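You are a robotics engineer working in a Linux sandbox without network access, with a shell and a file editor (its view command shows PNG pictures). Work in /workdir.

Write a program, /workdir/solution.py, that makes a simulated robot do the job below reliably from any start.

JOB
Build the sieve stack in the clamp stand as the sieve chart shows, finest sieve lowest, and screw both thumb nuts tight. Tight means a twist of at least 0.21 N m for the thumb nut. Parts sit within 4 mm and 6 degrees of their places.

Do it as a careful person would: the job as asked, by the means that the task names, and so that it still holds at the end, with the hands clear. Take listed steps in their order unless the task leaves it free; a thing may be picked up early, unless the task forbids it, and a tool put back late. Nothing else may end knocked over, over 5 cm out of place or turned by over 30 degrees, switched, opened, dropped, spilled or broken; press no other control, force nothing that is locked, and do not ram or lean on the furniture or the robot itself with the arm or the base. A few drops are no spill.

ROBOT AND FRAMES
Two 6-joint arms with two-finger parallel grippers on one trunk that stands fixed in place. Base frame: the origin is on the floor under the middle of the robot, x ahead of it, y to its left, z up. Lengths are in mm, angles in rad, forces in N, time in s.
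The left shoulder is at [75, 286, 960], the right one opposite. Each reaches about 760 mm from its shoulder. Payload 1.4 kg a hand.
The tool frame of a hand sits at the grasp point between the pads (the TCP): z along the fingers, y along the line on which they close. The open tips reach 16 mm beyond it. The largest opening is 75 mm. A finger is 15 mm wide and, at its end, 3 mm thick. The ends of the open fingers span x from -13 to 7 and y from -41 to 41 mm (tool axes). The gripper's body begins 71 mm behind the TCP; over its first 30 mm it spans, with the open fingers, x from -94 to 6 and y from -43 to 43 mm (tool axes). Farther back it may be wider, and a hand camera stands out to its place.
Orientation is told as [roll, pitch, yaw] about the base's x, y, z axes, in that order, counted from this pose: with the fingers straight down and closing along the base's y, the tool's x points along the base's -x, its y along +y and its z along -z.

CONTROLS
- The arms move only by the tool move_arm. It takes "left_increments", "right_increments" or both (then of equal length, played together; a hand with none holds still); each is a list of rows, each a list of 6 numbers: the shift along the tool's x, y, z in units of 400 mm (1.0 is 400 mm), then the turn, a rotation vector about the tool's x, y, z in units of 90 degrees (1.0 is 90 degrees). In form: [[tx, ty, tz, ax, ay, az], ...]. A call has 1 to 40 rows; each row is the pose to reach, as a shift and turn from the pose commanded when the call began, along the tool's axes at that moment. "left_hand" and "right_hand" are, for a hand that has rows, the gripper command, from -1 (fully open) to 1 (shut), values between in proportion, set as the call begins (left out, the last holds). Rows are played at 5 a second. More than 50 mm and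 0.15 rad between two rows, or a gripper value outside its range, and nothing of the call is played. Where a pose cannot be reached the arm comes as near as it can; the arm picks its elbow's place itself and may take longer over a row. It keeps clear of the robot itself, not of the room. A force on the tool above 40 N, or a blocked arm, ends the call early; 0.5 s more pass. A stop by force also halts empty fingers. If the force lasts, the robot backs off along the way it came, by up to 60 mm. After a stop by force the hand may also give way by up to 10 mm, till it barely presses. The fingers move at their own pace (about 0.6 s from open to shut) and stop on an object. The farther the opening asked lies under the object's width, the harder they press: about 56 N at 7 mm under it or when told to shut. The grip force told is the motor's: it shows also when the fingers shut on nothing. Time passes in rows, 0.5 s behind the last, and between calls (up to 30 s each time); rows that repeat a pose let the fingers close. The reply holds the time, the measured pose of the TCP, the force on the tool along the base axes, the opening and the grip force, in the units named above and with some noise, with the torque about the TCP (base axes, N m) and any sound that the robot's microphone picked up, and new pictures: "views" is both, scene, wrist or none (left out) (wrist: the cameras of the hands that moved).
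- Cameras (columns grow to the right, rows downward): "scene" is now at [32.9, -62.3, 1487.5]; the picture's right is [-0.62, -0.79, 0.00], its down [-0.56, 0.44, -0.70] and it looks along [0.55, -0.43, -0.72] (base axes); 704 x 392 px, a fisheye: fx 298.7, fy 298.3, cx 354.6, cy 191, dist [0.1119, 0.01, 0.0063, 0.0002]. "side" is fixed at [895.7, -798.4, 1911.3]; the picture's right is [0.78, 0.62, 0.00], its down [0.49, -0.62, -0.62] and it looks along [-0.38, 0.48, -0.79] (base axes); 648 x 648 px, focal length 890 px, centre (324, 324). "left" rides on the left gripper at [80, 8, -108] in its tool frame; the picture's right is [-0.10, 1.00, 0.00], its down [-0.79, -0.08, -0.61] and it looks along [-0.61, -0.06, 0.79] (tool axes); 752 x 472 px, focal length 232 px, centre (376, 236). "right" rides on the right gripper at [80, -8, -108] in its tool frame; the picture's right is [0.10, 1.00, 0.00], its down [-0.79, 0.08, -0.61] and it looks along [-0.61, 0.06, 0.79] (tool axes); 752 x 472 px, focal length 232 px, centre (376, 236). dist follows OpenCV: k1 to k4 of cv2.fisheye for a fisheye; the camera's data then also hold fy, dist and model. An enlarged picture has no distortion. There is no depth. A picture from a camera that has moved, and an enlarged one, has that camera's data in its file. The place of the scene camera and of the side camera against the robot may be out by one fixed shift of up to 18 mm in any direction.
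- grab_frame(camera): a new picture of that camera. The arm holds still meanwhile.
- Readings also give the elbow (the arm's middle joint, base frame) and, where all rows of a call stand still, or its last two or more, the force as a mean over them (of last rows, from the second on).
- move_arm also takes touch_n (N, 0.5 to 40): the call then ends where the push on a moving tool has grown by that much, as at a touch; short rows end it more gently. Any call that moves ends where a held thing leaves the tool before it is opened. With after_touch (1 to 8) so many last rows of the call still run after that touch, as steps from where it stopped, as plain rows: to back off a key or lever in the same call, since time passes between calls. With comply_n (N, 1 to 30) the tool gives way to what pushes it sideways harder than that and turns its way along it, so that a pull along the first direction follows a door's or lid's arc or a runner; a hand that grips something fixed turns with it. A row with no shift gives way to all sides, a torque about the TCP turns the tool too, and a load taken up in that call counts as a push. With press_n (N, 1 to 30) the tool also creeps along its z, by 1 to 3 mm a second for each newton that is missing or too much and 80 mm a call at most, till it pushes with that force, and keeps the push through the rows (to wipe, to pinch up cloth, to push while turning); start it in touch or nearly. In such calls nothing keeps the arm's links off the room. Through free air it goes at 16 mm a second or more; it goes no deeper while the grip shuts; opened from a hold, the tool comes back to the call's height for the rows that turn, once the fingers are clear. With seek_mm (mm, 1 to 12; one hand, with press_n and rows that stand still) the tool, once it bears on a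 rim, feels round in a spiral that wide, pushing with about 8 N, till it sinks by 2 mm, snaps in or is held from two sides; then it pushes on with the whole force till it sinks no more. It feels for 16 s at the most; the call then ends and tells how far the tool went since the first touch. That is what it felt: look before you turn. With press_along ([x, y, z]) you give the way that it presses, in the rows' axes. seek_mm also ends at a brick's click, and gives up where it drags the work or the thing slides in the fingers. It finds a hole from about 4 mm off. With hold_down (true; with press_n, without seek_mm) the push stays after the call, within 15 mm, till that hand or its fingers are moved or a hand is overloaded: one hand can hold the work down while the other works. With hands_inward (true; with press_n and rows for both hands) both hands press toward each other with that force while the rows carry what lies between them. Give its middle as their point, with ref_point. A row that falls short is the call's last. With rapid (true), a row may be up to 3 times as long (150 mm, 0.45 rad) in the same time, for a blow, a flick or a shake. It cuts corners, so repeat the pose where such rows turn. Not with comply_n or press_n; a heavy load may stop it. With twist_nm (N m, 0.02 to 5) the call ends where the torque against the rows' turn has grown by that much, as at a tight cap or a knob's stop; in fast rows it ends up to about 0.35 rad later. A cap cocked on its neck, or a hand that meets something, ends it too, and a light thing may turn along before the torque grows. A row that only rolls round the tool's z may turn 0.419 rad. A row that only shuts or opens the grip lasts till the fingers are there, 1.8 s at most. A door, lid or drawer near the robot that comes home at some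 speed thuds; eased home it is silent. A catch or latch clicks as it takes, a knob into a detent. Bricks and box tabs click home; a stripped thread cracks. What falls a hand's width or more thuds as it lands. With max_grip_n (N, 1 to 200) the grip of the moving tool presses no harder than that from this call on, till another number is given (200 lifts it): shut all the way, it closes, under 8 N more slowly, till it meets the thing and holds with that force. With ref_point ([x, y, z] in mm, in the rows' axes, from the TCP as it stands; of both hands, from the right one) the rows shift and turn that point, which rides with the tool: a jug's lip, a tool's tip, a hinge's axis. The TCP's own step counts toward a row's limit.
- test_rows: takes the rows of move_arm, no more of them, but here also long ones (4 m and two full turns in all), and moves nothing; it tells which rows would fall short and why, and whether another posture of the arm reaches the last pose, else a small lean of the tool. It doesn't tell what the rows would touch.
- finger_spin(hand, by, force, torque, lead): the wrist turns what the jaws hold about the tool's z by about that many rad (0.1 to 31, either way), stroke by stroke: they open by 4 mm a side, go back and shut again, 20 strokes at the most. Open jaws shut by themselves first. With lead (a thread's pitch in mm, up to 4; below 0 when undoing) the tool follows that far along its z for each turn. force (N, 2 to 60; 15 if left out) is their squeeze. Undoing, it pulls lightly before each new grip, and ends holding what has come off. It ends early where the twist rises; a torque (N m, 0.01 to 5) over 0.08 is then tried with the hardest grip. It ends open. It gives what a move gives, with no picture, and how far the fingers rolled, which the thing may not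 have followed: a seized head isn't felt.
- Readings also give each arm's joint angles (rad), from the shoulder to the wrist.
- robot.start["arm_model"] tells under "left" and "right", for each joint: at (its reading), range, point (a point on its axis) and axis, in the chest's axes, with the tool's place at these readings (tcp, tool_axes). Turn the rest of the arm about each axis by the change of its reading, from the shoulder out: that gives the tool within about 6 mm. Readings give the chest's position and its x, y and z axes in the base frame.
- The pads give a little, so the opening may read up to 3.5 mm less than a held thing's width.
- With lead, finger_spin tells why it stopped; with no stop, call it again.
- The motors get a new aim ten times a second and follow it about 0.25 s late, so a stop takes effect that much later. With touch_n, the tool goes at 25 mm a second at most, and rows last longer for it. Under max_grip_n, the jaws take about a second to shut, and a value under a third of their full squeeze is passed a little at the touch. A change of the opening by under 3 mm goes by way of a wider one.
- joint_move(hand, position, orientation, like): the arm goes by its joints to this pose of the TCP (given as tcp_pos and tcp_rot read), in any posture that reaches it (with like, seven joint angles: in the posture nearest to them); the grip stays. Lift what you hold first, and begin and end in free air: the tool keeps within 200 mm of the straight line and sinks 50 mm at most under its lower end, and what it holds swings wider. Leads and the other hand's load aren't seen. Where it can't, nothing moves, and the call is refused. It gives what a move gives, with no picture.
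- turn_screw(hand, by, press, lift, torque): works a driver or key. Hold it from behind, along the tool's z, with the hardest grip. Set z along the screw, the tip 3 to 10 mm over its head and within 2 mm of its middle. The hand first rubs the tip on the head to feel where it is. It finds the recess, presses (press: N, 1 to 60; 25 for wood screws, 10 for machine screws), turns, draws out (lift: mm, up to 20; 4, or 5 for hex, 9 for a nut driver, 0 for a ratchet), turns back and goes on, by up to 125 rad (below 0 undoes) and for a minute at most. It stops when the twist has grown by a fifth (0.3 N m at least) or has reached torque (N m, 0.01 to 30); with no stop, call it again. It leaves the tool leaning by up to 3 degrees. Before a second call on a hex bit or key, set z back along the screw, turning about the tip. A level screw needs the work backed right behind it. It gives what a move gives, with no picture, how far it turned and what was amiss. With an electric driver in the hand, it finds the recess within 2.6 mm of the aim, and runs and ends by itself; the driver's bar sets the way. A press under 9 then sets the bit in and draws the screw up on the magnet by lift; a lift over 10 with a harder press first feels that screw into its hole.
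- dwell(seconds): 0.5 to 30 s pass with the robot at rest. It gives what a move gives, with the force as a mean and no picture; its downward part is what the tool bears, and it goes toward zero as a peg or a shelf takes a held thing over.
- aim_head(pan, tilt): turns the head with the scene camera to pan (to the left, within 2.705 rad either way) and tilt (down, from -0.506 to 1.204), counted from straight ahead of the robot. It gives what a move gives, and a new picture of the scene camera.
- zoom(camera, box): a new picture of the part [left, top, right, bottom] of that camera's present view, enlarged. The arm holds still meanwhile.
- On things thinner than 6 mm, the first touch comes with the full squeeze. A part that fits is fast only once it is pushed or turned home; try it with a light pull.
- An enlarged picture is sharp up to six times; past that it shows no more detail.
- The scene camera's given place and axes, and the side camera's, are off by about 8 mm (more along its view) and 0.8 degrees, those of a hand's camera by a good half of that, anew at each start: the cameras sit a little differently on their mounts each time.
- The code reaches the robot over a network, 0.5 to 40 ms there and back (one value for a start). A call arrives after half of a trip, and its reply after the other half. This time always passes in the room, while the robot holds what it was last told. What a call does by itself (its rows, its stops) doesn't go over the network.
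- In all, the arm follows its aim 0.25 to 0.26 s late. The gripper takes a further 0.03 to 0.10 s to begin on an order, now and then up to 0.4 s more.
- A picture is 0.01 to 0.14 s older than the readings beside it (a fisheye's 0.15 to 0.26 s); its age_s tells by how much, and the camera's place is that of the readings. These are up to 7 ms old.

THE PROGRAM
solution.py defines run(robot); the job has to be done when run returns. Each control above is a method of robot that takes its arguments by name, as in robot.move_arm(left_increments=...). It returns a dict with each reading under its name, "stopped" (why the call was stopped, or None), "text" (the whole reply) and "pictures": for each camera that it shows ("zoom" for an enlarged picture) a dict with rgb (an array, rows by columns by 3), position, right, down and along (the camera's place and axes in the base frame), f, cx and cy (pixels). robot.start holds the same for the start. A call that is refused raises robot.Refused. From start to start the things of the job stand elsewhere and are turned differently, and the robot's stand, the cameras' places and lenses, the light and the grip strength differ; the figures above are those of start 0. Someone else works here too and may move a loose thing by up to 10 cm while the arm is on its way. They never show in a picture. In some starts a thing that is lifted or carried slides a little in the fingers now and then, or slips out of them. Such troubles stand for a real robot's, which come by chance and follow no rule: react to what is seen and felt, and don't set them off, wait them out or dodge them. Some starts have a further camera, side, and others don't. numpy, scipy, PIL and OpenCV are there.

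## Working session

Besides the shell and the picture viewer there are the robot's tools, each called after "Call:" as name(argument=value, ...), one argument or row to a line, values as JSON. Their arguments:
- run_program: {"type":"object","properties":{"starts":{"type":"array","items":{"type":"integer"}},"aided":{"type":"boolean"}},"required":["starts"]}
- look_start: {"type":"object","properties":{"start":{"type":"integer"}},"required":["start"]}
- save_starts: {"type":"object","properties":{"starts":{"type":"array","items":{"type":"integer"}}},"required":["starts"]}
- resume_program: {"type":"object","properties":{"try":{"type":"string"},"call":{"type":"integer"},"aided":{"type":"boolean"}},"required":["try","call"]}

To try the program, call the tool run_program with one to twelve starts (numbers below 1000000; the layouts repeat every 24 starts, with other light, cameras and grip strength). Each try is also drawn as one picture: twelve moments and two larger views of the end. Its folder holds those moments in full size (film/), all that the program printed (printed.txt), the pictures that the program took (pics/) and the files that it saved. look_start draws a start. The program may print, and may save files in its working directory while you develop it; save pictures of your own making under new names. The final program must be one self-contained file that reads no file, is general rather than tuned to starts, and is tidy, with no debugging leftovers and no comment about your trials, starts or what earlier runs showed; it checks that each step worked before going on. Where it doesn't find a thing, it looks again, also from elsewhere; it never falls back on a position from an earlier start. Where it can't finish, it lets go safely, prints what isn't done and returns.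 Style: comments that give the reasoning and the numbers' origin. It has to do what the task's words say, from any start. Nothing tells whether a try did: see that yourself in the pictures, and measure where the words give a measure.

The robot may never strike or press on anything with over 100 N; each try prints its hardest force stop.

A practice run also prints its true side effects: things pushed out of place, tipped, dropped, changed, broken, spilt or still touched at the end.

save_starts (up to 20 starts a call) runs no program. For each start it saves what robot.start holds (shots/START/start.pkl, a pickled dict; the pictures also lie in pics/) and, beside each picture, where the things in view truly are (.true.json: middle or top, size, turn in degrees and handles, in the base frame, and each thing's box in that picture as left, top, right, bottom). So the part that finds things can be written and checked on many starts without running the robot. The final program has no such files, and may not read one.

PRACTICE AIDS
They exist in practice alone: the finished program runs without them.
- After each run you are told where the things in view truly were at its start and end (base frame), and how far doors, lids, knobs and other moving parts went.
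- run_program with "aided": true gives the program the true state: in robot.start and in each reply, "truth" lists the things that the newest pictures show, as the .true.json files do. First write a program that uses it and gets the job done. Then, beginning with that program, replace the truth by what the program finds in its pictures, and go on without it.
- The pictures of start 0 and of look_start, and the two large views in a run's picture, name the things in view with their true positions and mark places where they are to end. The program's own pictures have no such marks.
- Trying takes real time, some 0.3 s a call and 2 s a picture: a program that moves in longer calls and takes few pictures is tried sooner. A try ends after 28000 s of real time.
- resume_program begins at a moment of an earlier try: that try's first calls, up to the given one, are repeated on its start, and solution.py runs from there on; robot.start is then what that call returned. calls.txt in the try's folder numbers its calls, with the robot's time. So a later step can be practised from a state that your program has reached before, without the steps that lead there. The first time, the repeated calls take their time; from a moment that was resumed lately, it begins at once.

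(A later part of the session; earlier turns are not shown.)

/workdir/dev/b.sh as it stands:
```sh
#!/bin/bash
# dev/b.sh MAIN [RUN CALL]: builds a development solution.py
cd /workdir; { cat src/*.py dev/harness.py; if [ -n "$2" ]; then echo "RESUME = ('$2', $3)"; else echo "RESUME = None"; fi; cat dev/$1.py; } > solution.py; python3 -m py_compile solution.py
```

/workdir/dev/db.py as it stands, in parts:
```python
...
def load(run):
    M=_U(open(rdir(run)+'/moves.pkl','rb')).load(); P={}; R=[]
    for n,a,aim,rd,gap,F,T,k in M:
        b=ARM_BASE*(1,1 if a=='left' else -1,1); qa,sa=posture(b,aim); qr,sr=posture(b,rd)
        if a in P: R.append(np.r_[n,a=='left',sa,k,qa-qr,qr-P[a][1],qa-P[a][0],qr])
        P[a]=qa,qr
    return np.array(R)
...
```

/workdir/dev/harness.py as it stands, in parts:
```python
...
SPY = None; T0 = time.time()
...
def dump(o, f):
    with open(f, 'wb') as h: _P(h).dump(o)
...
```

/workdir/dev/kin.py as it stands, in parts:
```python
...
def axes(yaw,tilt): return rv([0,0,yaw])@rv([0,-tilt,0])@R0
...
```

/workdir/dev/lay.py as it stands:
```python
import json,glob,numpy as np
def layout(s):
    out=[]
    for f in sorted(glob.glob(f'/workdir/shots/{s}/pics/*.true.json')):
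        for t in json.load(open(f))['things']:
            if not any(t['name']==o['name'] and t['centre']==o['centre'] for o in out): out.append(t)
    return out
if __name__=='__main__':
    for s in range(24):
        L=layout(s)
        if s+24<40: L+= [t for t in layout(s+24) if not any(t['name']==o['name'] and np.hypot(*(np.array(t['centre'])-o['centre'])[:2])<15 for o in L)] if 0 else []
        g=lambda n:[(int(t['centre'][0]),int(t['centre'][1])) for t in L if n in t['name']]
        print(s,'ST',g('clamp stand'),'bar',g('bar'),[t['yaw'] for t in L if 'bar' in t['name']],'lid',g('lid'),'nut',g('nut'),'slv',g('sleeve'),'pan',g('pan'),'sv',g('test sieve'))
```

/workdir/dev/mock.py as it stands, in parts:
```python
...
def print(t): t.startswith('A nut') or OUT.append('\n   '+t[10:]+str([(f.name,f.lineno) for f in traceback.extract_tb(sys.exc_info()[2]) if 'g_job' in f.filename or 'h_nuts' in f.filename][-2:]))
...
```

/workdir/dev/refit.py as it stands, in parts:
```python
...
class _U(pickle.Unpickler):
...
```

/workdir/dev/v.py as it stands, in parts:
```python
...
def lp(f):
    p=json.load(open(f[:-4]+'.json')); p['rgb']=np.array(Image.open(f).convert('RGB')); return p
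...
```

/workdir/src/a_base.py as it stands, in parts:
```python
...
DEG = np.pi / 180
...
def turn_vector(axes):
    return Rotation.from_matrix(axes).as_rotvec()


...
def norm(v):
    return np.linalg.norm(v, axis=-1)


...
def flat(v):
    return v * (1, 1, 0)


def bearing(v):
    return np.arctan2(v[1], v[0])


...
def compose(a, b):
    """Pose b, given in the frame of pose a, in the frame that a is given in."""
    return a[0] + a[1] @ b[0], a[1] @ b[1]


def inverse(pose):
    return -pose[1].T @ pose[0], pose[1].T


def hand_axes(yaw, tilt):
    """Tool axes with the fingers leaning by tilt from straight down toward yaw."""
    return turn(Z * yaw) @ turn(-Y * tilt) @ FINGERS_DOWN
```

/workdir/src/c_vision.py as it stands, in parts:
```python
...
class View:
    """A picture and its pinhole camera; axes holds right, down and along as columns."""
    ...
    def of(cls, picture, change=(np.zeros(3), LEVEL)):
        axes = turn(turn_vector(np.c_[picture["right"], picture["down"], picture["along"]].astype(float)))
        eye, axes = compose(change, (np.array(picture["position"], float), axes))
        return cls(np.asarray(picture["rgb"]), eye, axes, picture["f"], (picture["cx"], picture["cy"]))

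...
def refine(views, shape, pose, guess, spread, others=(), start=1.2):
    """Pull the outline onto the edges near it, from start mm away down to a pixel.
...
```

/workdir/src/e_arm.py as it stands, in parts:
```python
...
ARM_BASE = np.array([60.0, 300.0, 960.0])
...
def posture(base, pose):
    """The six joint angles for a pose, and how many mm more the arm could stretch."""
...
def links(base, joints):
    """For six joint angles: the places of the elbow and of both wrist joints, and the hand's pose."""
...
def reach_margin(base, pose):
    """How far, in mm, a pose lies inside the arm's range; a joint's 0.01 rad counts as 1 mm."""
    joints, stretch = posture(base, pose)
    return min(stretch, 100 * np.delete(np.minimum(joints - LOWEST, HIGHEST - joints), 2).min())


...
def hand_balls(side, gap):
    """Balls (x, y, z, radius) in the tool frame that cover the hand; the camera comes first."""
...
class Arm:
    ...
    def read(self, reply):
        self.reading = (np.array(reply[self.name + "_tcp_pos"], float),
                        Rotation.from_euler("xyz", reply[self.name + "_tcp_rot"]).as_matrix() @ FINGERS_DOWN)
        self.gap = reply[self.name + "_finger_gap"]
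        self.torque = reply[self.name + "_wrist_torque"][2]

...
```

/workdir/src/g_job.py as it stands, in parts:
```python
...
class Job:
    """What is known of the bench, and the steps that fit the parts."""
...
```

```bash
cd /workdir && cat > /tmp/a.py <<'E'
exec(open('/workdir/dev/refit.py').read().split("if __name__")[0])
M=_U(open('/workdir/runs/031_start51/moves.pkl','rb')).load()
for n,h,aim,rd,gap,F,T,k in M:
    if n>=1051 and n<=1069:
        base=ARM_BASE*(1,-1,1); q=posture(base,rd)[0]; P,_=links(base,q)
        print(n,rd[0],'gap',gap,'F',F,'q',q, 'wrist',P[1],P[2]) if n in (1051,1053,1055,1064,1067,1068) else 0
E
python3 /tmp/a.py; python3 -c "
from PIL import Image
im=Image.open('/workdir/runs/031_start51/film/11_1523s.png'); print(im.size)"
```

```text
1051 [ 350.7 -179.2  791.9] gap 50.1 F [0.3, -0.4, 1.5] q [ 0.39  0.21  2.83 -0.76  0.    0.02] wrist [ 208.21 -239.29  981.08] [ 260.35 -217.93  933.19]
1053 [ 350.8 -179.   791.9] gap 26.0 F [0.7, 0.3, 0.6] q [ 0.39  0.21  2.83 -0.76  0.    0.02] wrist [ 208.15 -239.2   980.93] [ 260.32 -217.78  933.09]
1055 [ 352.8 -178.9  839. ] gap 0.0 F [0.4, -0.9, 0.7] q [ 0.39 -0.07  2.78 -0.45 -0.    0.02] wrist [ 207.56 -239.16 1026.02] [ 260.26 -217.43  978.92]
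1064 [ 361.8 -174.8  798.8] gap 0.0 F [-3.0, -1.5, 6.2] q [ 0.39  0.23  2.83 -0.85  0.    0.02] wrist [ 208.47 -239.02  977.88] [ 263.27 -216.51  933.62]
1067 [ 363.8 -174.9  847.3] gap 3.4 F [0.3, -0.2, -2.7] q [ 0.39 -0.06  2.78 -0.52  0.    0.02] wrist [ 208.38 -239.7  1024.36] [ 263.76 -217.19  980.82]
1068 [ 281.  -285.3  911. ] gap 3.9 F [-0.6, 0.3, -0.6] q [-0.03 -0.56  2.57  0.57  0.07  0.21] wrist [ 186.64 -303.85 1135.25] [ 226.78 -305.08 1073.15]
(640, 400)
```

View /workdir/runs/031_start51/film/11_1523s.png

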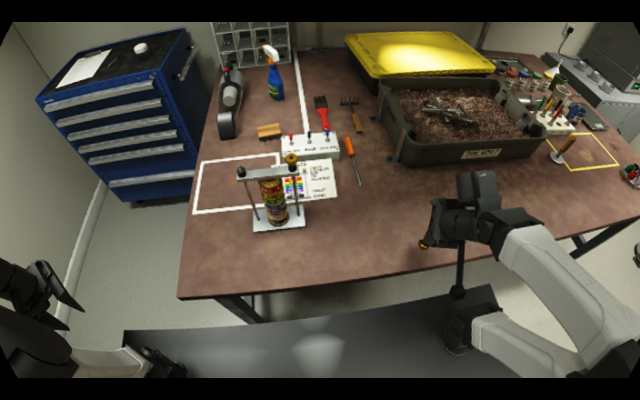

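```bash
cd /workdir && cat > dev/m5.py <<'E'
def main(job):
    job = Job(SPY); rng = np.random.default_rng(0); out = []
    for arm in job.arms:
        for q1 in np.arange(-1.2, 1.21, 0.3):
            for q2 in (-0.3, -0.45, -0.6, -0.8):
                for q3, tilt in ((2.0, 0.5), (2.6, 0.5), (2.9, 0.8)):
                    q = np.array([q1, q2, q3, np.clip(np.pi - tilt - q2 - q3, -1.5, 1.5), 0, 0])
                    pose = links(arm.base, q)[1]
                    s, a = compose(inverse(arm.aim), pose)
                    r = SPY.test_rows(**{arm.name + '_increments': [np.r_[s / 400, turn_vector(a) / (90 * DEG)].tolist()]})
                    out.append((arm.name, q, pose[0], {k: v for k, v in r.items() if k != 'pictures'}))
    pickle.dump(out, open('out.pkl', 'wb'))
E
dev/b.sh m5
```

```text
(no output)
```

Call:
run_program(
  starts=[0],
  aided=true,
)

```text
start 0: the program ran to its end; ended at 3 s after 216 calls; force stops 0; side effects: none; picture: runs/032_start0/film.png
truly, at the start (base frame, mm): sieve pan middle [571.0, 13.0, 790.0], turned -97.0 degrees; test sieve middle [424.0, 1.0, 790.0], turned -14.0 degrees; test sieve middle [468.0, -374.0, 790.0], turned -65.0 degrees; test sieve middle [527.0, 103.0, 790.0], turned -38.0 degrees; test sieve middle [457.0, -93.0, 790.0], turned -123.0 degrees; test sieve middle [560.0, -290.0, 790.0], turned -87.0 degrees; test sieve middle [417.0, 94.0, 790.0], turned -76.0 degrees; sieve lid middle [449.0, -494.0, 786.0], turned 25.0 degrees; clamp bar middle [396.0, -223.0, 781.0], turned -85.0 degrees; spacer sleeve middle [403.0, -387.0, 783.0], turned -10.0 degrees; spacer sleeve middle [494.0, -4.0, 783.0], turned -66.0 degrees; thumb nut middle [491.0, -290.0, 782.0],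 turned -104.0 degrees; thumb nut middle [598.0, -370.0, 782.0], turned -17.0 degrees; clamp stand middle [565.0, -140.0, 898.0], turned -90.0 degrees
truly, at the end (base frame, mm): sieve pan middle [571.0, 13.0, 790.0], turned -97.0 degrees; test sieve middle [424.0, 1.0, 790.0], turned -14.0 degrees; test sieve middle [468.0, -374.0, 790.0], turned -65.0 degrees; test sieve middle [527.0, 103.0, 790.0], turned -38.0 degrees; test sieve middle [457.0, -93.0, 790.0], turned -123.0 degrees; test sieve middle [560.0, -290.0, 790.0], turned -87.0 degrees; test sieve middle [417.0, 94.0, 790.0], turned -76.0 degrees; sieve lid middle [449.0, -494.0, 786.0], turned 25.0 degrees; clamp bar middle [396.0, -223.0, 781.0], turned -85.0 degrees; spacer sleeve middle [403.0, -387.0, 783.0], turned -10.0 degrees; spacer sleeve middle [494.0, -4.0, 783.0], turned -66.0 degrees; thumb nut middle [491.0, -290.0, 782.0], turned -104.0 degrees; thumb nut middle [598.0, -370.0, 782.0], turned -17.0 degrees; clamp stand middle [565.0, -140.0, 898.0], turned -90.0 degrees
calls 216 t 0 wall 23 {'test_rows': (216, 23)}
```

```bash
cd /workdir && cat > /tmp/a.py <<'E'
import pickle,numpy as np,re,collections
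O=pickle.load(open('/workdir/runs/032_start0/out.pkl','rb'))
print(collections.Counter(re.sub(r'[-0-9.]+','#',o[3]['text'])[:230] for o in O).most_common(5))
for h in('left','right'):
    L=[o for o in O if o[0]==h]
    for i in range(0,len(L),12):
        print(h,round(L[i][1][0],1),' '.join(''.join('B' if 'body' in o[3]['text'] else ('x' if 'short by' in o[3]['text'] else '.') for o in L[i+j:i+j+3]) for j in range(0,12,3)))
E
python3 /tmp/a.py
```

```text
[('every row is in reach', 108), ("left hand would fall short: row # (row #: the arm would meet the robot's body; short by # mm and # rad; no clear posture reaches the last pose from here; it does with the tool turned by [#, #, #] rad about the base axes)", 39), ("right hand would fall short: row # (row #: the arm would meet the robot's body; short by # mm and # rad; no clear posture reaches the last pose from here; it does with the tool turned by [#, #, #] rad about the base axes)", 38), ("right hand would fall short: row # (row #: the arm would meet the robot's body; short by # mm and # rad; another posture of the arm reaches the last pose)", 11), ("left hand would fall short: row # (row #: the arm would meet the robot's body; short by # mm and # rad; another posture of the arm reaches the last pose)", 9)]
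left -1.2 .BB ..B .BB .BB
left -0.9 ..B ... .B. .BB
left -0.6 ..B ... .B. .B.
left -0.3 ..B ... .B. .B.
left 0.0 ..B ..B .B. .BB
left 0.3 ..B .BB .B. .BB
left 0.6 ..B .BB .BB .BB
left 0.9 .BB .BB .BB xBB
left 1.2 .BB .BB .BB xBB
right -1.2 ..B ..B .BB .BB
right -0.9 ..B ... .BB .BB
right -0.6 ..B ... .B. .B.
right -0.3 ..B ... .B. .BB
right 0.0 ..B ..B .B. .BB
right 0.3 ..B .BB .B. .BB
right 0.6 ..B .BB .BB .BB
right 0.9 .BB .BB .BB xBB
right 1.2 .BB .BB xBB xBB
```

```bash
cd /workdir && cat > /tmp/a.py <<'E'
exec(open('/workdir/dev/v.py').read())
import re
O=pickle.load(open('/workdir/runs/032_start0/out.pkl','rb'))
base=ARM_BASE*(1,-1,1)
for o in O:
    if o[0]=='right' and round(o[1][0],1) in (0,-0.9):
        P,pose=links(base,o[1]); m=re.search(r'short by ([\d.]+) mm and ([\d.]+)',o[3]['text'])
        B=hand_balls(-1,75); W=pose[0]+B[:,:3]@pose[1].T; k=np.argmin(norm(W-base)-B[:,3])
        print(o[1][:4],'tcp',pose[0].round(),'r',round(norm(flat(pose[0]-base))),'nearest ball',round((norm(W-base)-B[:,3])[k]),m.groups() if m else '')
E
python3 /tmp/a.py
```

```text
[-0.9  -0.3   2.    0.94] tcp [ 227. -511. 1008.] r 269 nearest ball 156 
[-0.9  -0.3   2.6   0.34] tcp [ 210. -489.  862.] r 241 nearest ball 93 
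[-0.9  -0.3   2.9  -0.26] tcp [ 223. -505.  834.] r 261 nearest ball 138 ('10.0', '0.07')
[-0.9  -0.45  2.    1.09] tcp [ 200. -477. 1031.] r 225 nearest ball 144 
[-0.9  -0.45  2.6   0.49] tcp [ 197. -472.  882.] r 220 nearest ball 67 
[-0.9  -0.45  2.9  -0.11] tcp [ 215. -495.  848.] r 249 nearest ball 120 
[-0.9  -0.6   2.    1.24] tcp [ 171. -440. 1047.] r 179 nearest ball 140 
[-0.9  -0.6   2.6   0.64] tcp [ 181. -453.  898.] r 195 nearest ball 42 ('16.0', '0.14')
[-0.9  -0.6   2.9   0.04] tcp [ 206. -484.  860.] r 235 nearest ball 102 ('4.0', '0.035')
[-0.9  -0.8   2.    1.44] tcp [ 131. -389. 1057.] r 114 nearest ball 144 
[-0.9  -0.8   2.6   0.84] tcp [ 159. -425.  915.] r 159 nearest ball 13 ('29.0', '0.209')
[-0.9  -0.8   2.9   0.24] tcp [ 193. -468.  873.] r 214 nearest ball 78 ('7.0', '0.07')
[ 0.   -0.3   2.    0.94] tcp [ 329. -300. 1008.] r 269 nearest ball 156 
[ 0.   -0.3   2.6   0.34] tcp [ 301. -300.  862.] r 241 nearest ball 93 
[ 0.   -0.3   2.9  -0.26] tcp [ 321. -300.  834.] r 261 nearest ball 138 ('15.0', '0.035')
[ 0.   -0.45  2.    1.09] tcp [ 285. -300. 1031.] r 225 nearest ball 144 
[ 0.   -0.45  2.6   0.49] tcp [ 280. -300.  882.] r 220 nearest ball 67 
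[ 0.   -0.45  2.9  -0.11] tcp [ 309. -300.  848.] r 249 nearest ball 120 ('3.0', '0.0')
[ 0.   -0.6   2.    1.24] tcp [ 239. -300. 1047.] r 179 nearest ball 140 
[ 0.   -0.6   2.6   0.64] tcp [ 255. -300.  898.] r 195 nearest ball 42 ('40.0', '0.087')
[ 0.   -0.6   2.9   0.04] tcp [ 295. -300.  860.] r 235 nearest ball 102 
[ 0.   -0.8   2.    1.44] tcp [ 174. -300. 1057.] r 114 nearest ball 144 
[ 0.   -0.8   2.6   0.84] tcp [ 219. -300.  915.] r 159 nearest ball 13 ('47.0', '0.105')
[ 0.   -0.8   2.9   0.24] tcp [ 274. -300.  873.] r 214 nearest ball 78 ('58.0', '0.192')
```

View /workdir/start0/pics/000_side.png

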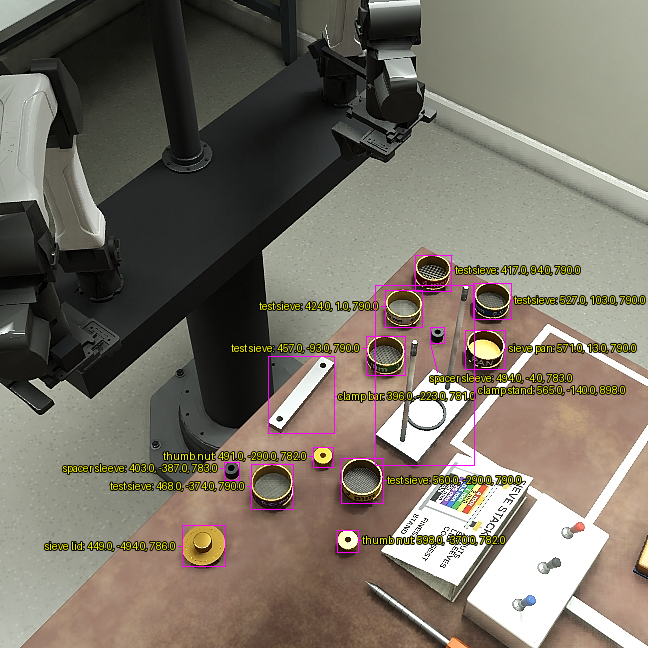

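```bash
cd /workdir && cp -r src src_old3
cat dev/ed.py; cat > /tmp/a.py <<'E'
exec(open('/workdir/dev/v.py').read())
p=lp('/workdir/start0/pics/000_side.png'); v=View.of(p)
for px in [(352,133),(100,398),(200,292),(315,45),(100,182),(186,157),(100,290),(340,97)]:
    d=v.axes@np.r_[(np.array(px)-v.centre)/v.f,1]; print(px,[ (v.eye+d*(z-v.eye[2])/d[2]).round() for z in (893,)])
E
python3 /tmp/a.py
```

```text
def sub(f, a, b, n=1):
    f='/workdir/'+f; s=open(f).read(); assert s.count(a)>=1, (f,a); assert n==0 or s.count(a)==n, (f,a,s.count(a)); open(f,'w').write(s.replace(a,b))
def cut(f,a,b,new):
    f='/workdir/'+f; s=open(f).read(); i=s.index(a); j=s.index(b,i) if b else len(s); open(f,'w').write(s[:i]+new+s[j:])
(352, 133) [array([171., 188., 893.])]
(100, 398) [array([ 239., -465.,  893.])]
(200, 292) [array([ 215., -242.,  893.])]
(315, 45) [array([-42., 350., 893.])]
(100, 182) [array([ -80., -172.,  893.])]
(186, 157) [array([-12., -38., 893.])]
(100, 290) [array([  95., -333.,  893.])]
(340, 97) [array([ 93., 254., 893.])]
```

```bash
cd /workdir && cat > dev/m5.py <<'E'
def main(job):
    job = Job(SPY); rng = np.random.default_rng(0); out = []
    while len(out) < 1500:
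        arm = job.arms[len(out) % 2]
        p = np.array([rng.uniform(170, 420), rng.uniform(-100, 560) * arm.side, rng.choice([790, 790, 830, 870, 920, 980])])
        pose = p, hand_axes(bearing(p - arm.base) + rng.uniform(-1, 1) ** 3 * 70 * DEG, rng.uniform(30 if p[2] < 850 else 0, 54) * DEG)
        if reach_margin(arm.base, pose) < 2: continue
        s, a = compose(inverse(arm.aim), pose)
        r = SPY.test_rows(**{arm.name + '_increments': [np.r_[s / 400, turn_vector(a) / (90 * DEG)].tolist()]})
        out.append((arm.name, pose, r['text']))
    pickle.dump(out, open('out.pkl', 'wb'))
E
dev/b.sh m5; python3 dev/lay.py 2>/dev/null | head -30 | cut -c1-250
```

```text
0 ST [(565, -140)] bar [(396, -223)] [-85.0] lid [(449, -494)] nut [(491, -290), (598, -370)] slv [(403, -387), (494, -4)] pan [(571, 13)] sv [(424, 1), (468, -374), (527, 103), (457, -93), (560, -290), (417, 94)]
1 ST [(515, -90)] bar [(362, -163)] [-90.0] lid [(384, -302)] nut [(362, -393), (412, -173)] slv [(448, -73), (430, -121)] pan [(481, 47)] sv [(371, 44), (491, -449), (473, 148), (372, -36), (503, -340), (367, 131)]
2 ST [(565, -90)] bar [(418, -194)] [-97.0] lid [(410, -324)] nut [(483, -271), (403, -397)] slv [(423, 53), (470, -168)] pan [(608, 46)] sv [(516, 44), (594, -392), (577, 159), (470, -69), (564, -280), (475, 131)]
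3 ST [(465, 60)] bar [(310, -65)] [93.0] lid [(362, -254)] nut [(487, -274), (357, -178)] slv [(378, -3), (376, 44)] pan [(489, 188)] sv [(383, 203), (487, -175), (473, 277), (335, 112), (467, -78), (378, 295)]
4 ST [(515, 10)] bar [(372, -83)] [-92.0] lid [(371, -310)] nut [(438, -98), (532, -351)] slv [(448, -177), (367, -216)] pan [(509, 138)] sv [(406, 145), (546, -213), (543, 232), (396, 55), (516, -115), (447, 239)]
5 ST [(465, 10)] bar [(315, -78)] [-90.0] lid [(321, -207)] nut [(369, -112), (393, -187)] slv [(481, 254), (326, -282)] pan [(473, 147)] sv [(323, 139), (420, -257), (408, 237), (348, 46), (470, -136), (310, 231)]
6 ST [(565, -90)] bar [(411, -184)] [-81.0] lid [(478, -453)] nut [(577, -313), (474, -163)] slv [(480, -114), (473, -352)] pan [(587, 48)] sv [(459, 46), (585, -386), (563, 140), (453, -53), (563, -218), (467, 129)]
7 ST [] bar [(417, -40)] [-86.0] lid [(423, -158)] nut [(487, 128), (493, -128)] slv [(489, 46), (498, -231)] pan [(563, 193)] sv [(411, 193), (591, -224), (575, 289), (565, -125), (428, -287), (434, 280)]
8 ST [(515, -90)] bar [(342, -223)] [-87.0] lid [(417, -264)] nut [(531, -328), (490, -428)] slv [(429, -140), (459, 42)] pan [(560, 35)] sv [(388, 47), (398, -360), (523, 121), (410, -36), (508, -215), (380, 138)]
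9 ST [(565, -90)] bar [(426, -193)] [-103.0] lid [(408, -416)] nut [(448, -331), (515, -319)] slv [(491, -245), (577, -310)] pan [(573, 31)] sv [(436, 77), (572, -412), (576, 150), (430, -18), (573, -215), (397, 157)]
10 ST [(565, 10)] bar [(415, -82)] [-93.0] lid [(457, -224)] nut [(421, -310), (468, -116)] slv [(407, 105), (593, -200)] pan [(606, 137)] sv [(441, 163), (564, -275), (580, 219), (447, 38), (565, -131), (460, 250)]
11 ST [] bar [(361, -144)] [-90.0] lid [(385, -268)] nut [(424, -205), (450, -266)] slv [(317, 133), (409, -342)] pan [(470, 90)] sv [(385, 97), (521, -321), (541, 180), (421, -18), (520, -177), (459, 196)]
12 ST [(615, 10)] bar [(501, -71)] [-58.0] lid [(489, -216)] nut [(557, -237), (542, -318)] slv [(416, -137), (540, 133)] pan [(612, 142)] sv [(434, 155), (620, -215), (613, 230), (482, 56), (612, -139), (523, 216)]
13 ST [(465, -90)] bar [(311, -196)] [-94.0] lid [(409, -451)] nut [(340, -332), (317, -386)] slv [(370, -115), (406, -358)] pan [(493, 47)] sv [(405, 48), (476, -316), (475, 136), (328, -40), (446, -221), (347, 140)]
14 ST [(515, -140)] bar [(359, -236)] [-92.0] lid [(417, -402)] nut [(350, 1), (414, -320)] slv [(344, -358), (420, -204)] pan [(532, -2)] sv [(415, 4), (518, -492), (542, 82), (399, -82), (514, -274), (456, 92)]
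15 ST [(565, 10)] bar [(441, -111)] [-95.0] lid [(466, -335)] nut [(461, -238), (541, -351)] slv [(514, -99), (385, -242)] pan [(540, 145)] sv [(426, 145), (560, -215), (568, 228), (419, 63), (572, -120), (443, 224)]
16 ST [] bar [(363, -168)] [-84.0] lid [(375, -412)] nut [(516, -242), (336, -308)] slv [(331, 59), (476, -334)] pan [(513, 50)] sv [(406, 45), (538, -348), (525, 143), (403, -35), (445, -230), (418, 145)]
17 ST [(565, 10)] bar [(506, -154)] [-93.0] lid [(438, -217)] nut [(537, -315), (477, -313)] slv [(513, 162), (527, -263)] pan [(576, 152)] sv [(445, 141), (574, -192), (556, 240), (415, 19), (433, -94), (461, 238)]
18 ST [(565, -90)] bar [(440, -226)] [176.0] lid [(451, -424)] nut [(403, -344), (497, 37)] slv [(502, -350), (502, -113)] pan [(562, 47)] sv [(435, 47), (575, -328), (569, 129), (431, -70), (566, -240), (415, 127)]
19 ST [(515, -140)] bar [(350, -213)] [-94.0] lid [(372, -394)] nut [(443, 69), (500, -453)] slv [(436, -197), (547, -472)] pan [(558, 4)] sv [(442, -5), (477, -354), (519, 96), (381, -93), (481, -270), (361, 82)]
20 ST [(515, -40)] bar [(360, -136)] [-89.0] lid [(405, -353)] nut [(410, -191), (551, -362)] slv [(367, 97), (407, -83)] pan [(558, 101)] sv [(456, 116), (448, -260), (559, 205), (391, 19), (506, -173), (364, 168)]
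21 ST [(515, -90)] bar [(346, -230)] [-93.0] lid [(416, -265)] nut [(493, -264), (484, -209)] slv [(479, 43), (383, -124)] pan [(554, 51)] sv [(396, 41), (540, -405), (479, 145), (395, -64), (428, -403), (384, 157)]
22 ST [(565, -140)] bar [(401, -211)] [-83.0] lid [(487, -369)] nut [(589, -435), (391, -381)] slv [(562, -364), (482, -207)] pan [(502, -4)] sv [(407, -47), (455, -476), (545, 96), (471, -142), (575, -290), (456, 94)]
23 ST [(515, 10)] bar [(371, -72)] [-96.0] lid [(338, -239)] nut [(419, -223), (473, -230)] slv [(459, 230), (436, -47)] pan [(524, 150)] sv [(393, 152), (459, -322), (565, 253), (396, 68), (514, -122), (386, 238)]
```

Call:
run_program(
  starts=[0],
  aided=true,
)

```text
start 0: the program ran to its end; ended at 21 s after 1500 calls; force stops 0; side effects: none; picture: runs/033_start0/film.png
truly, at the start (base frame, mm): sieve pan middle [571.0, 13.0, 790.0], turned -97.0 degrees; test sieve middle [424.0, 1.0, 790.0], turned -14.0 degrees; test sieve middle [468.0, -374.0, 790.0], turned -65.0 degrees; test sieve middle [527.0, 103.0, 790.0], turned -38.0 degrees; test sieve middle [457.0, -93.0, 790.0], turned -123.0 degrees; test sieve middle [560.0, -290.0, 790.0], turned -87.0 degrees; test sieve middle [417.0, 94.0, 790.0], turned -76.0 degrees; sieve lid middle [449.0, -494.0, 786.0], turned 25.0 degrees; clamp bar middle [396.0, -223.0, 781.0], turned -85.0 degrees; spacer sleeve middle [403.0, -387.0, 783.0], turned -10.0 degrees; spacer sleeve middle [494.0, -4.0, 783.0], turned -66.0 degrees; thumb nut middle [491.0, -290.0, 782.0], turned -104.0 degrees; thumb nut middle [598.0, -370.0, 782.0], turned -17.0 degrees; clamp stand middle [565.0, -140.0, 898.0], turned -90.0 degrees
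truly, at the end (base frame, mm): sieve pan middle [571.0, 13.0, 790.0], turned -97.0 degrees; test sieve middle [424.0, 1.0, 790.0], turned -14.0 degrees; test sieve middle [468.0, -374.0, 790.0], turned -65.0 degrees; test sieve middle [527.0, 103.0, 790.0], turned -38.0 degrees; test sieve middle [457.0, -93.0, 790.0], turned -123.0 degrees; test sieve middle [560.0, -290.0, 790.0], turned -87.0 degrees; test sieve middle [417.0, 94.0, 790.0], turned -76.0 degrees; sieve lid middle [449.0, -494.0, 786.0], turned 25.0 degrees; clamp bar middle [396.0, -223.0, 781.0], turned -85.0 degrees; spacer sleeve middle [403.0, -387.0, 783.0], turned -10.0 degrees; spacer sleeve middle [494.0, -4.0, 783.0], turned -66.0 degrees; thumb nut middle [491.0, -290.0, 782.0], turned -104.0 degrees; thumb nut middle [598.0, -370.0, 782.0], turned -17.0 degrees; clamp stand middle [565.0, -140.0, 898.0], turned -90.0 degrees
calls 1500 t 0 wall 159 {'test_rows': (1500, 156)}
```

```bash
cd /workdir && cat > /tmp/a.py <<'E'
exec(open('/workdir/dev/v.py').read())
import re
O=pickle.load(open('/workdir/runs/033_start0/out.pkl','rb'))
R=[];W=[]
for h,pose,t in O:
    s=1 if h=='left' else -1; base=ARM_BASE*(1,s,1); q=posture(base,pose)[0]
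    B=hand_balls(s,75); w=pose[0]+B[:,:3]@pose[1].T; w[:,1]*=s; W.append(w)
    m=re.search(r'short by ([\d.]+) mm and ([\d.]+)',t)
    R.append(('body' in t,'short by' in t,*q,float(m.group(1)) if m else 0))
R=np.array(R);W=np.array(W);rad=B[:,3]; bad=R[:,0]>0
print(len(R),bad.sum(),(R[:,1]>0).sum())
for lo in np.arange(2.7,3.05,.025):
    k=(R[:,4]>lo)&(R[:,4]<=lo+.025)&(W[:,0,0]>190); print(round(lo,3),k.sum(),bad[k].sum(),end=' | ')
print()
k=R[:,4]<2.85
def sdf(a,o): return np.where((a>0)&(o>0),np.hypot(a,o),np.maximum(a,o))
best=[]
Wk=W[k][:,:21]; rk=rad[:21]; r=np.hypot(Wk[...,0]-60,Wk[...,1]-300)
beams={(x0,z0):(sdf(Wk[...,0]-x0,Wk[...,2]-z0)-rk+1e3*(np.abs(Wk[...,1])>420)).min(1)<0 for x0 in range(80,200,10) for z0 in range(820,960,20)}
posts={(r0,z1):(sdf(r-r0,Wk[...,2]-z1)-rk).min(1)<0 for r0 in range(30,100,5) for z1 in range(960,1100,20)}
for (a,A),(b,Bp) in itertools.product(beams.items(),posts.items()):
    p=A|Bp; best.append(((bad[k]&~p).sum()*2+(p&~bad[k]).sum(),(bad[k]&~p).sum(),(p&~bad[k]).sum(),a,b))
best.sort(); print(k.sum(),bad[k].sum()); print(best[:6])
_,_,_,a,b=best[0]; p=beams[a]|posts[b]
for i in np.flatnonzero(k)[bad[k]&~p][:14]: print(R[i,2:],W[i,0].round(),O[i][1][0].round())
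E
python3 /tmp/a.py
```

```text
1500 414 514
2.7 10 0 | 2.725 5 2 | 2.75 4 0 | 2.775 9 1 | 2.8 7 2 | 2.825 11 1 | 2.85 8 1 | 2.875 2 1 | 2.9 1 0 | 2.925 1 1 | 2.95 4 2 | 2.975 0 0 | 3.0 0 0 | 3.025 0 0 | 
1288 219
[(np.int64(138), np.int64(31), np.int64(76), (170, 940), (75, 1020)), (np.int64(139), np.int64(31), np.int64(77), (170, 940), (80, 1020)), (np.int64(139), np.int64(33), np.int64(73), (170, 940), (75, 1000)), (np.int64(140), np.int64(33), np.int64(74), (170, 940), (70, 1020)), (np.int64(140), np.int64(33), np.int64(74), (170, 940), (80, 1000)), (np.int64(141), np.int64(31), np.int64(79), (170, 940), (75, 1040))]
[ 0.81  0.2   2.74 -0.58 -0.    0.   89.  ] [169. 427. 812.] [280. 530. 790.]
[  0.65  -0.64   2.49   1.02  -0.26   0.74 100.  ] [  58.  404. 1000.] [186. 379. 920.]
[  0.95   0.12   2.77  -0.46  -0.24   0.27 244.  ] [123. 446. 818.] [252. 523. 790.]
[ 1.18  0.02  2.25  0.83  0.05 -0.91 15.  ] [230. 176. 986.] [172. -93. 870.]
[  1.11  -0.23   2.67   0.11  -0.75   0.79 208.  ] [102. 488. 872.] [255. 491. 870.]
[  1.11   0.11   2.72  -0.08  -0.71   1.02 253.  ] [ 89. 499. 810.] [240. 482. 790.]
[-0.26 -0.03  2.78  0.22 -0.66  1.3  36.  ] [222. 267. 827.] [ 224. -415.  790.]
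[  0.91   0.17   2.83  -0.69   0.09  -0.08 233.  ] [152. 421. 805.] [237. 547. 790.]
[ 0.7  -0.02  2.67 -0.16 -0.51  0.57 27.  ] [173. 458. 848.] [324. 442. 830.]
[-0.77  0.15  2.73 -0.45  0.12 -0.14 36.  ] [159. 428. 821.] [ 288. -503.  790.]
[  1.32   0.13   2.76  -0.17  -0.76   0.99 289.  ] [ 53. 498. 801.] [205. 513. 790.]
[  1.17   0.01   2.49   0.27  -0.45   0.85 258.  ] [ 65. 513. 882.] [207. 537. 830.]
[  1.     0.03   2.66  -0.27  -0.5    0.51 215.  ] [131. 491. 841.] [280. 528. 830.]
[ 0.64  0.2   2.82 -0.7   0.22 -0.19 87.  ] [192. 389. 802.] [291. 505. 790.]
```

```bash
cd /workdir && sed -i "s/R.append(('body' in t,/R.append(('body' in t and 'no clear posture' in t,/" /tmp/a.py && sed -i 's/range(80,200,10) for z0 in range(820,960,20)/range(100,230,10) for z0 in range(820,960,20)/' /tmp/a.py && python3 /tmp/a.py
```

```text
1500 358 514
2.7 10 0 | 2.725 5 2 | 2.75 4 0 | 2.775 9 1 | 2.8 7 1 | 2.825 11 1 | 2.85 8 1 | 2.875 2 0 | 2.9 1 0 | 2.925 1 1 | 2.95 4 1 | 2.975 0 0 | 3.0 0 0 | 3.025 0 0 | 
1288 176
[(np.int64(119), np.int64(31), np.int64(57), (170, 900), (60, 1020)), (np.int64(121), np.int64(31), np.int64(59), (170, 900), (60, 1040)), (np.int64(121), np.int64(33), np.int64(55), (170, 900), (55, 1020)), (np.int64(121), np.int64(33), np.int64(55), (170, 900), (60, 1000)), (np.int64(121), np.int64(51), np.int64(19), (160, 860), (60, 1020)), (np.int64(122), np.int64(45), np.int64(32), (170, 860), (60, 1020))]
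[ 0.81  0.2   2.74 -0.58 -0.    0.   89.  ] [169. 427. 812.] [280. 530. 790.]
[  0.95   0.12   2.77  -0.46  -0.24   0.27 244.  ] [123. 446. 818.] [252. 523. 790.]
[ 1.15 -0.02  2.34  0.31  0.14 -0.24 25.  ] [165. 148. 929.] [176.  -8. 870.]
[-1.19  0.05  2.23  0.51 -0.    0.   10.  ] [133. 144. 952.] [172.  21. 870.]
[ 1.18  0.02  2.25  0.83  0.05 -0.91 15.  ] [230. 176. 986.] [172. -93. 870.]
[-0.91 -0.12  2.4   0.6  -0.46  1.04  7.  ] [251. 199. 930.] [182.  76. 870.]
[ 1.18  0.11  2.15  0.64 -0.2   0.67 25.  ] [ 74.  91. 958.] [180. -24. 870.]
[-0.4  -0.42  2.6   0.9  -0.48  1.42 10.  ] [235. 334. 935.] [190. 203. 870.]
[-0.38 -0.49  2.62  0.85 -0.35  1.11 12.  ] [199. 356. 949.] [198. 225. 870.]
[-0.26 -0.03  2.78  0.22 -0.66  1.3  36.  ] [222. 267. 827.] [ 224. -415.  790.]
[  0.91   0.17   2.83  -0.69   0.09  -0.08 233.  ] [152. 421. 805.] [237. 547. 790.]
[-0.77  0.15  2.73 -0.45  0.12 -0.14 36.  ] [159. 428. 821.] [ 288. -503.  790.]
[-1.25  0.39  1.79  0.75  0.06 -0.29 11.  ] [113.  53. 968.] [173. -47. 870.]
[-0.06 -0.27  2.82  0.37 -0.84  1.29  8.  ] [213. 346. 839.] [224. 194. 830.]
```

```bash
cd /workdir && python3 - <<'E'
s=open('/tmp/a.py').read()
s=s[:s.index("for lo in")]+'''
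def sdf(a,o): return np.where((a>0)&(o>0),np.hypot(a,o),np.maximum(a,o))
k=(R[:,1]==0)|bad
Wk=W[k]; r=np.hypot(Wk[...,0]-60,Wk[...,1]-300); best=[]
beams={(x0,z0,y0):(sdf(sdf(Wk[...,0]-x0,np.abs(Wk[...,1])-y0),Wk[...,2]-z0)-rad).min(1)<m for x0 in range(120,200,10) for z0 in range(840,920,10) for y0 in (400,420,440,460) for m in (10,)}
posts={(r0,z1):(sdf(r-r0,Wk[...,2]-z1)-rad).min(1)<0 for r0 in range(30,100,5) for z1 in (980,1020,1060)}
els={e:R[k,4]>e for e in (2.83,2.85,2.87,2.89,2.92,2.95)}
for (a,A),(b,Bp),(c,C) in itertools.product(beams.items(),posts.items(),els.items()):
    p=A|Bp|C; best.append((int((bad[k]&~p).sum()*2+(p&~bad[k]).sum()),int((bad[k]&~p).sum()),int((p&~bad[k]).sum()),a,b,c))
best.sort(); print(k.sum(),bad[k].sum()); print(best[:6])
_,_,_,a,b,c=best[0]; p=beams[a]|posts[b]|els[c]
for i in np.flatnonzero(k)[bad[k]&~p][:14]: print(R[i,2:],W[i,0].round(),O[i][1][0].round())
'''
open('/tmp/a.py','w').write(s)
E
python3 /tmp/a.py
```

```text
1500 358 514
1344 358
[(35, 3, 29, (160, 850, 420), (60, 1020), 2.92), (35, 3, 29, (160, 850, 420), (60, 1020), 2.95), (35, 9, 17, (150, 850, 440), (60, 1020), 2.95), (36, 2, 32, (160, 850, 440), (60, 1020), 2.92), (36, 2, 32, (160, 850, 440), (60, 1020), 2.95), (36, 9, 18, (150, 850, 440), (60, 1020), 2.92)]
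[  0.95   0.12   2.77  -0.46  -0.24   0.27 244.  ] [123. 446. 818.] [252. 523. 790.]
[  0.71  -0.29   2.5    0.72  -0.06   0.28 128.  ] [ 97. 233. 969.] [ 199. -177.  870.]
[  1.03   0.44   2.43  -0.6   -0.08   0.07 312.  ] [194.  80. 798.] [279.  47. 790.]
```

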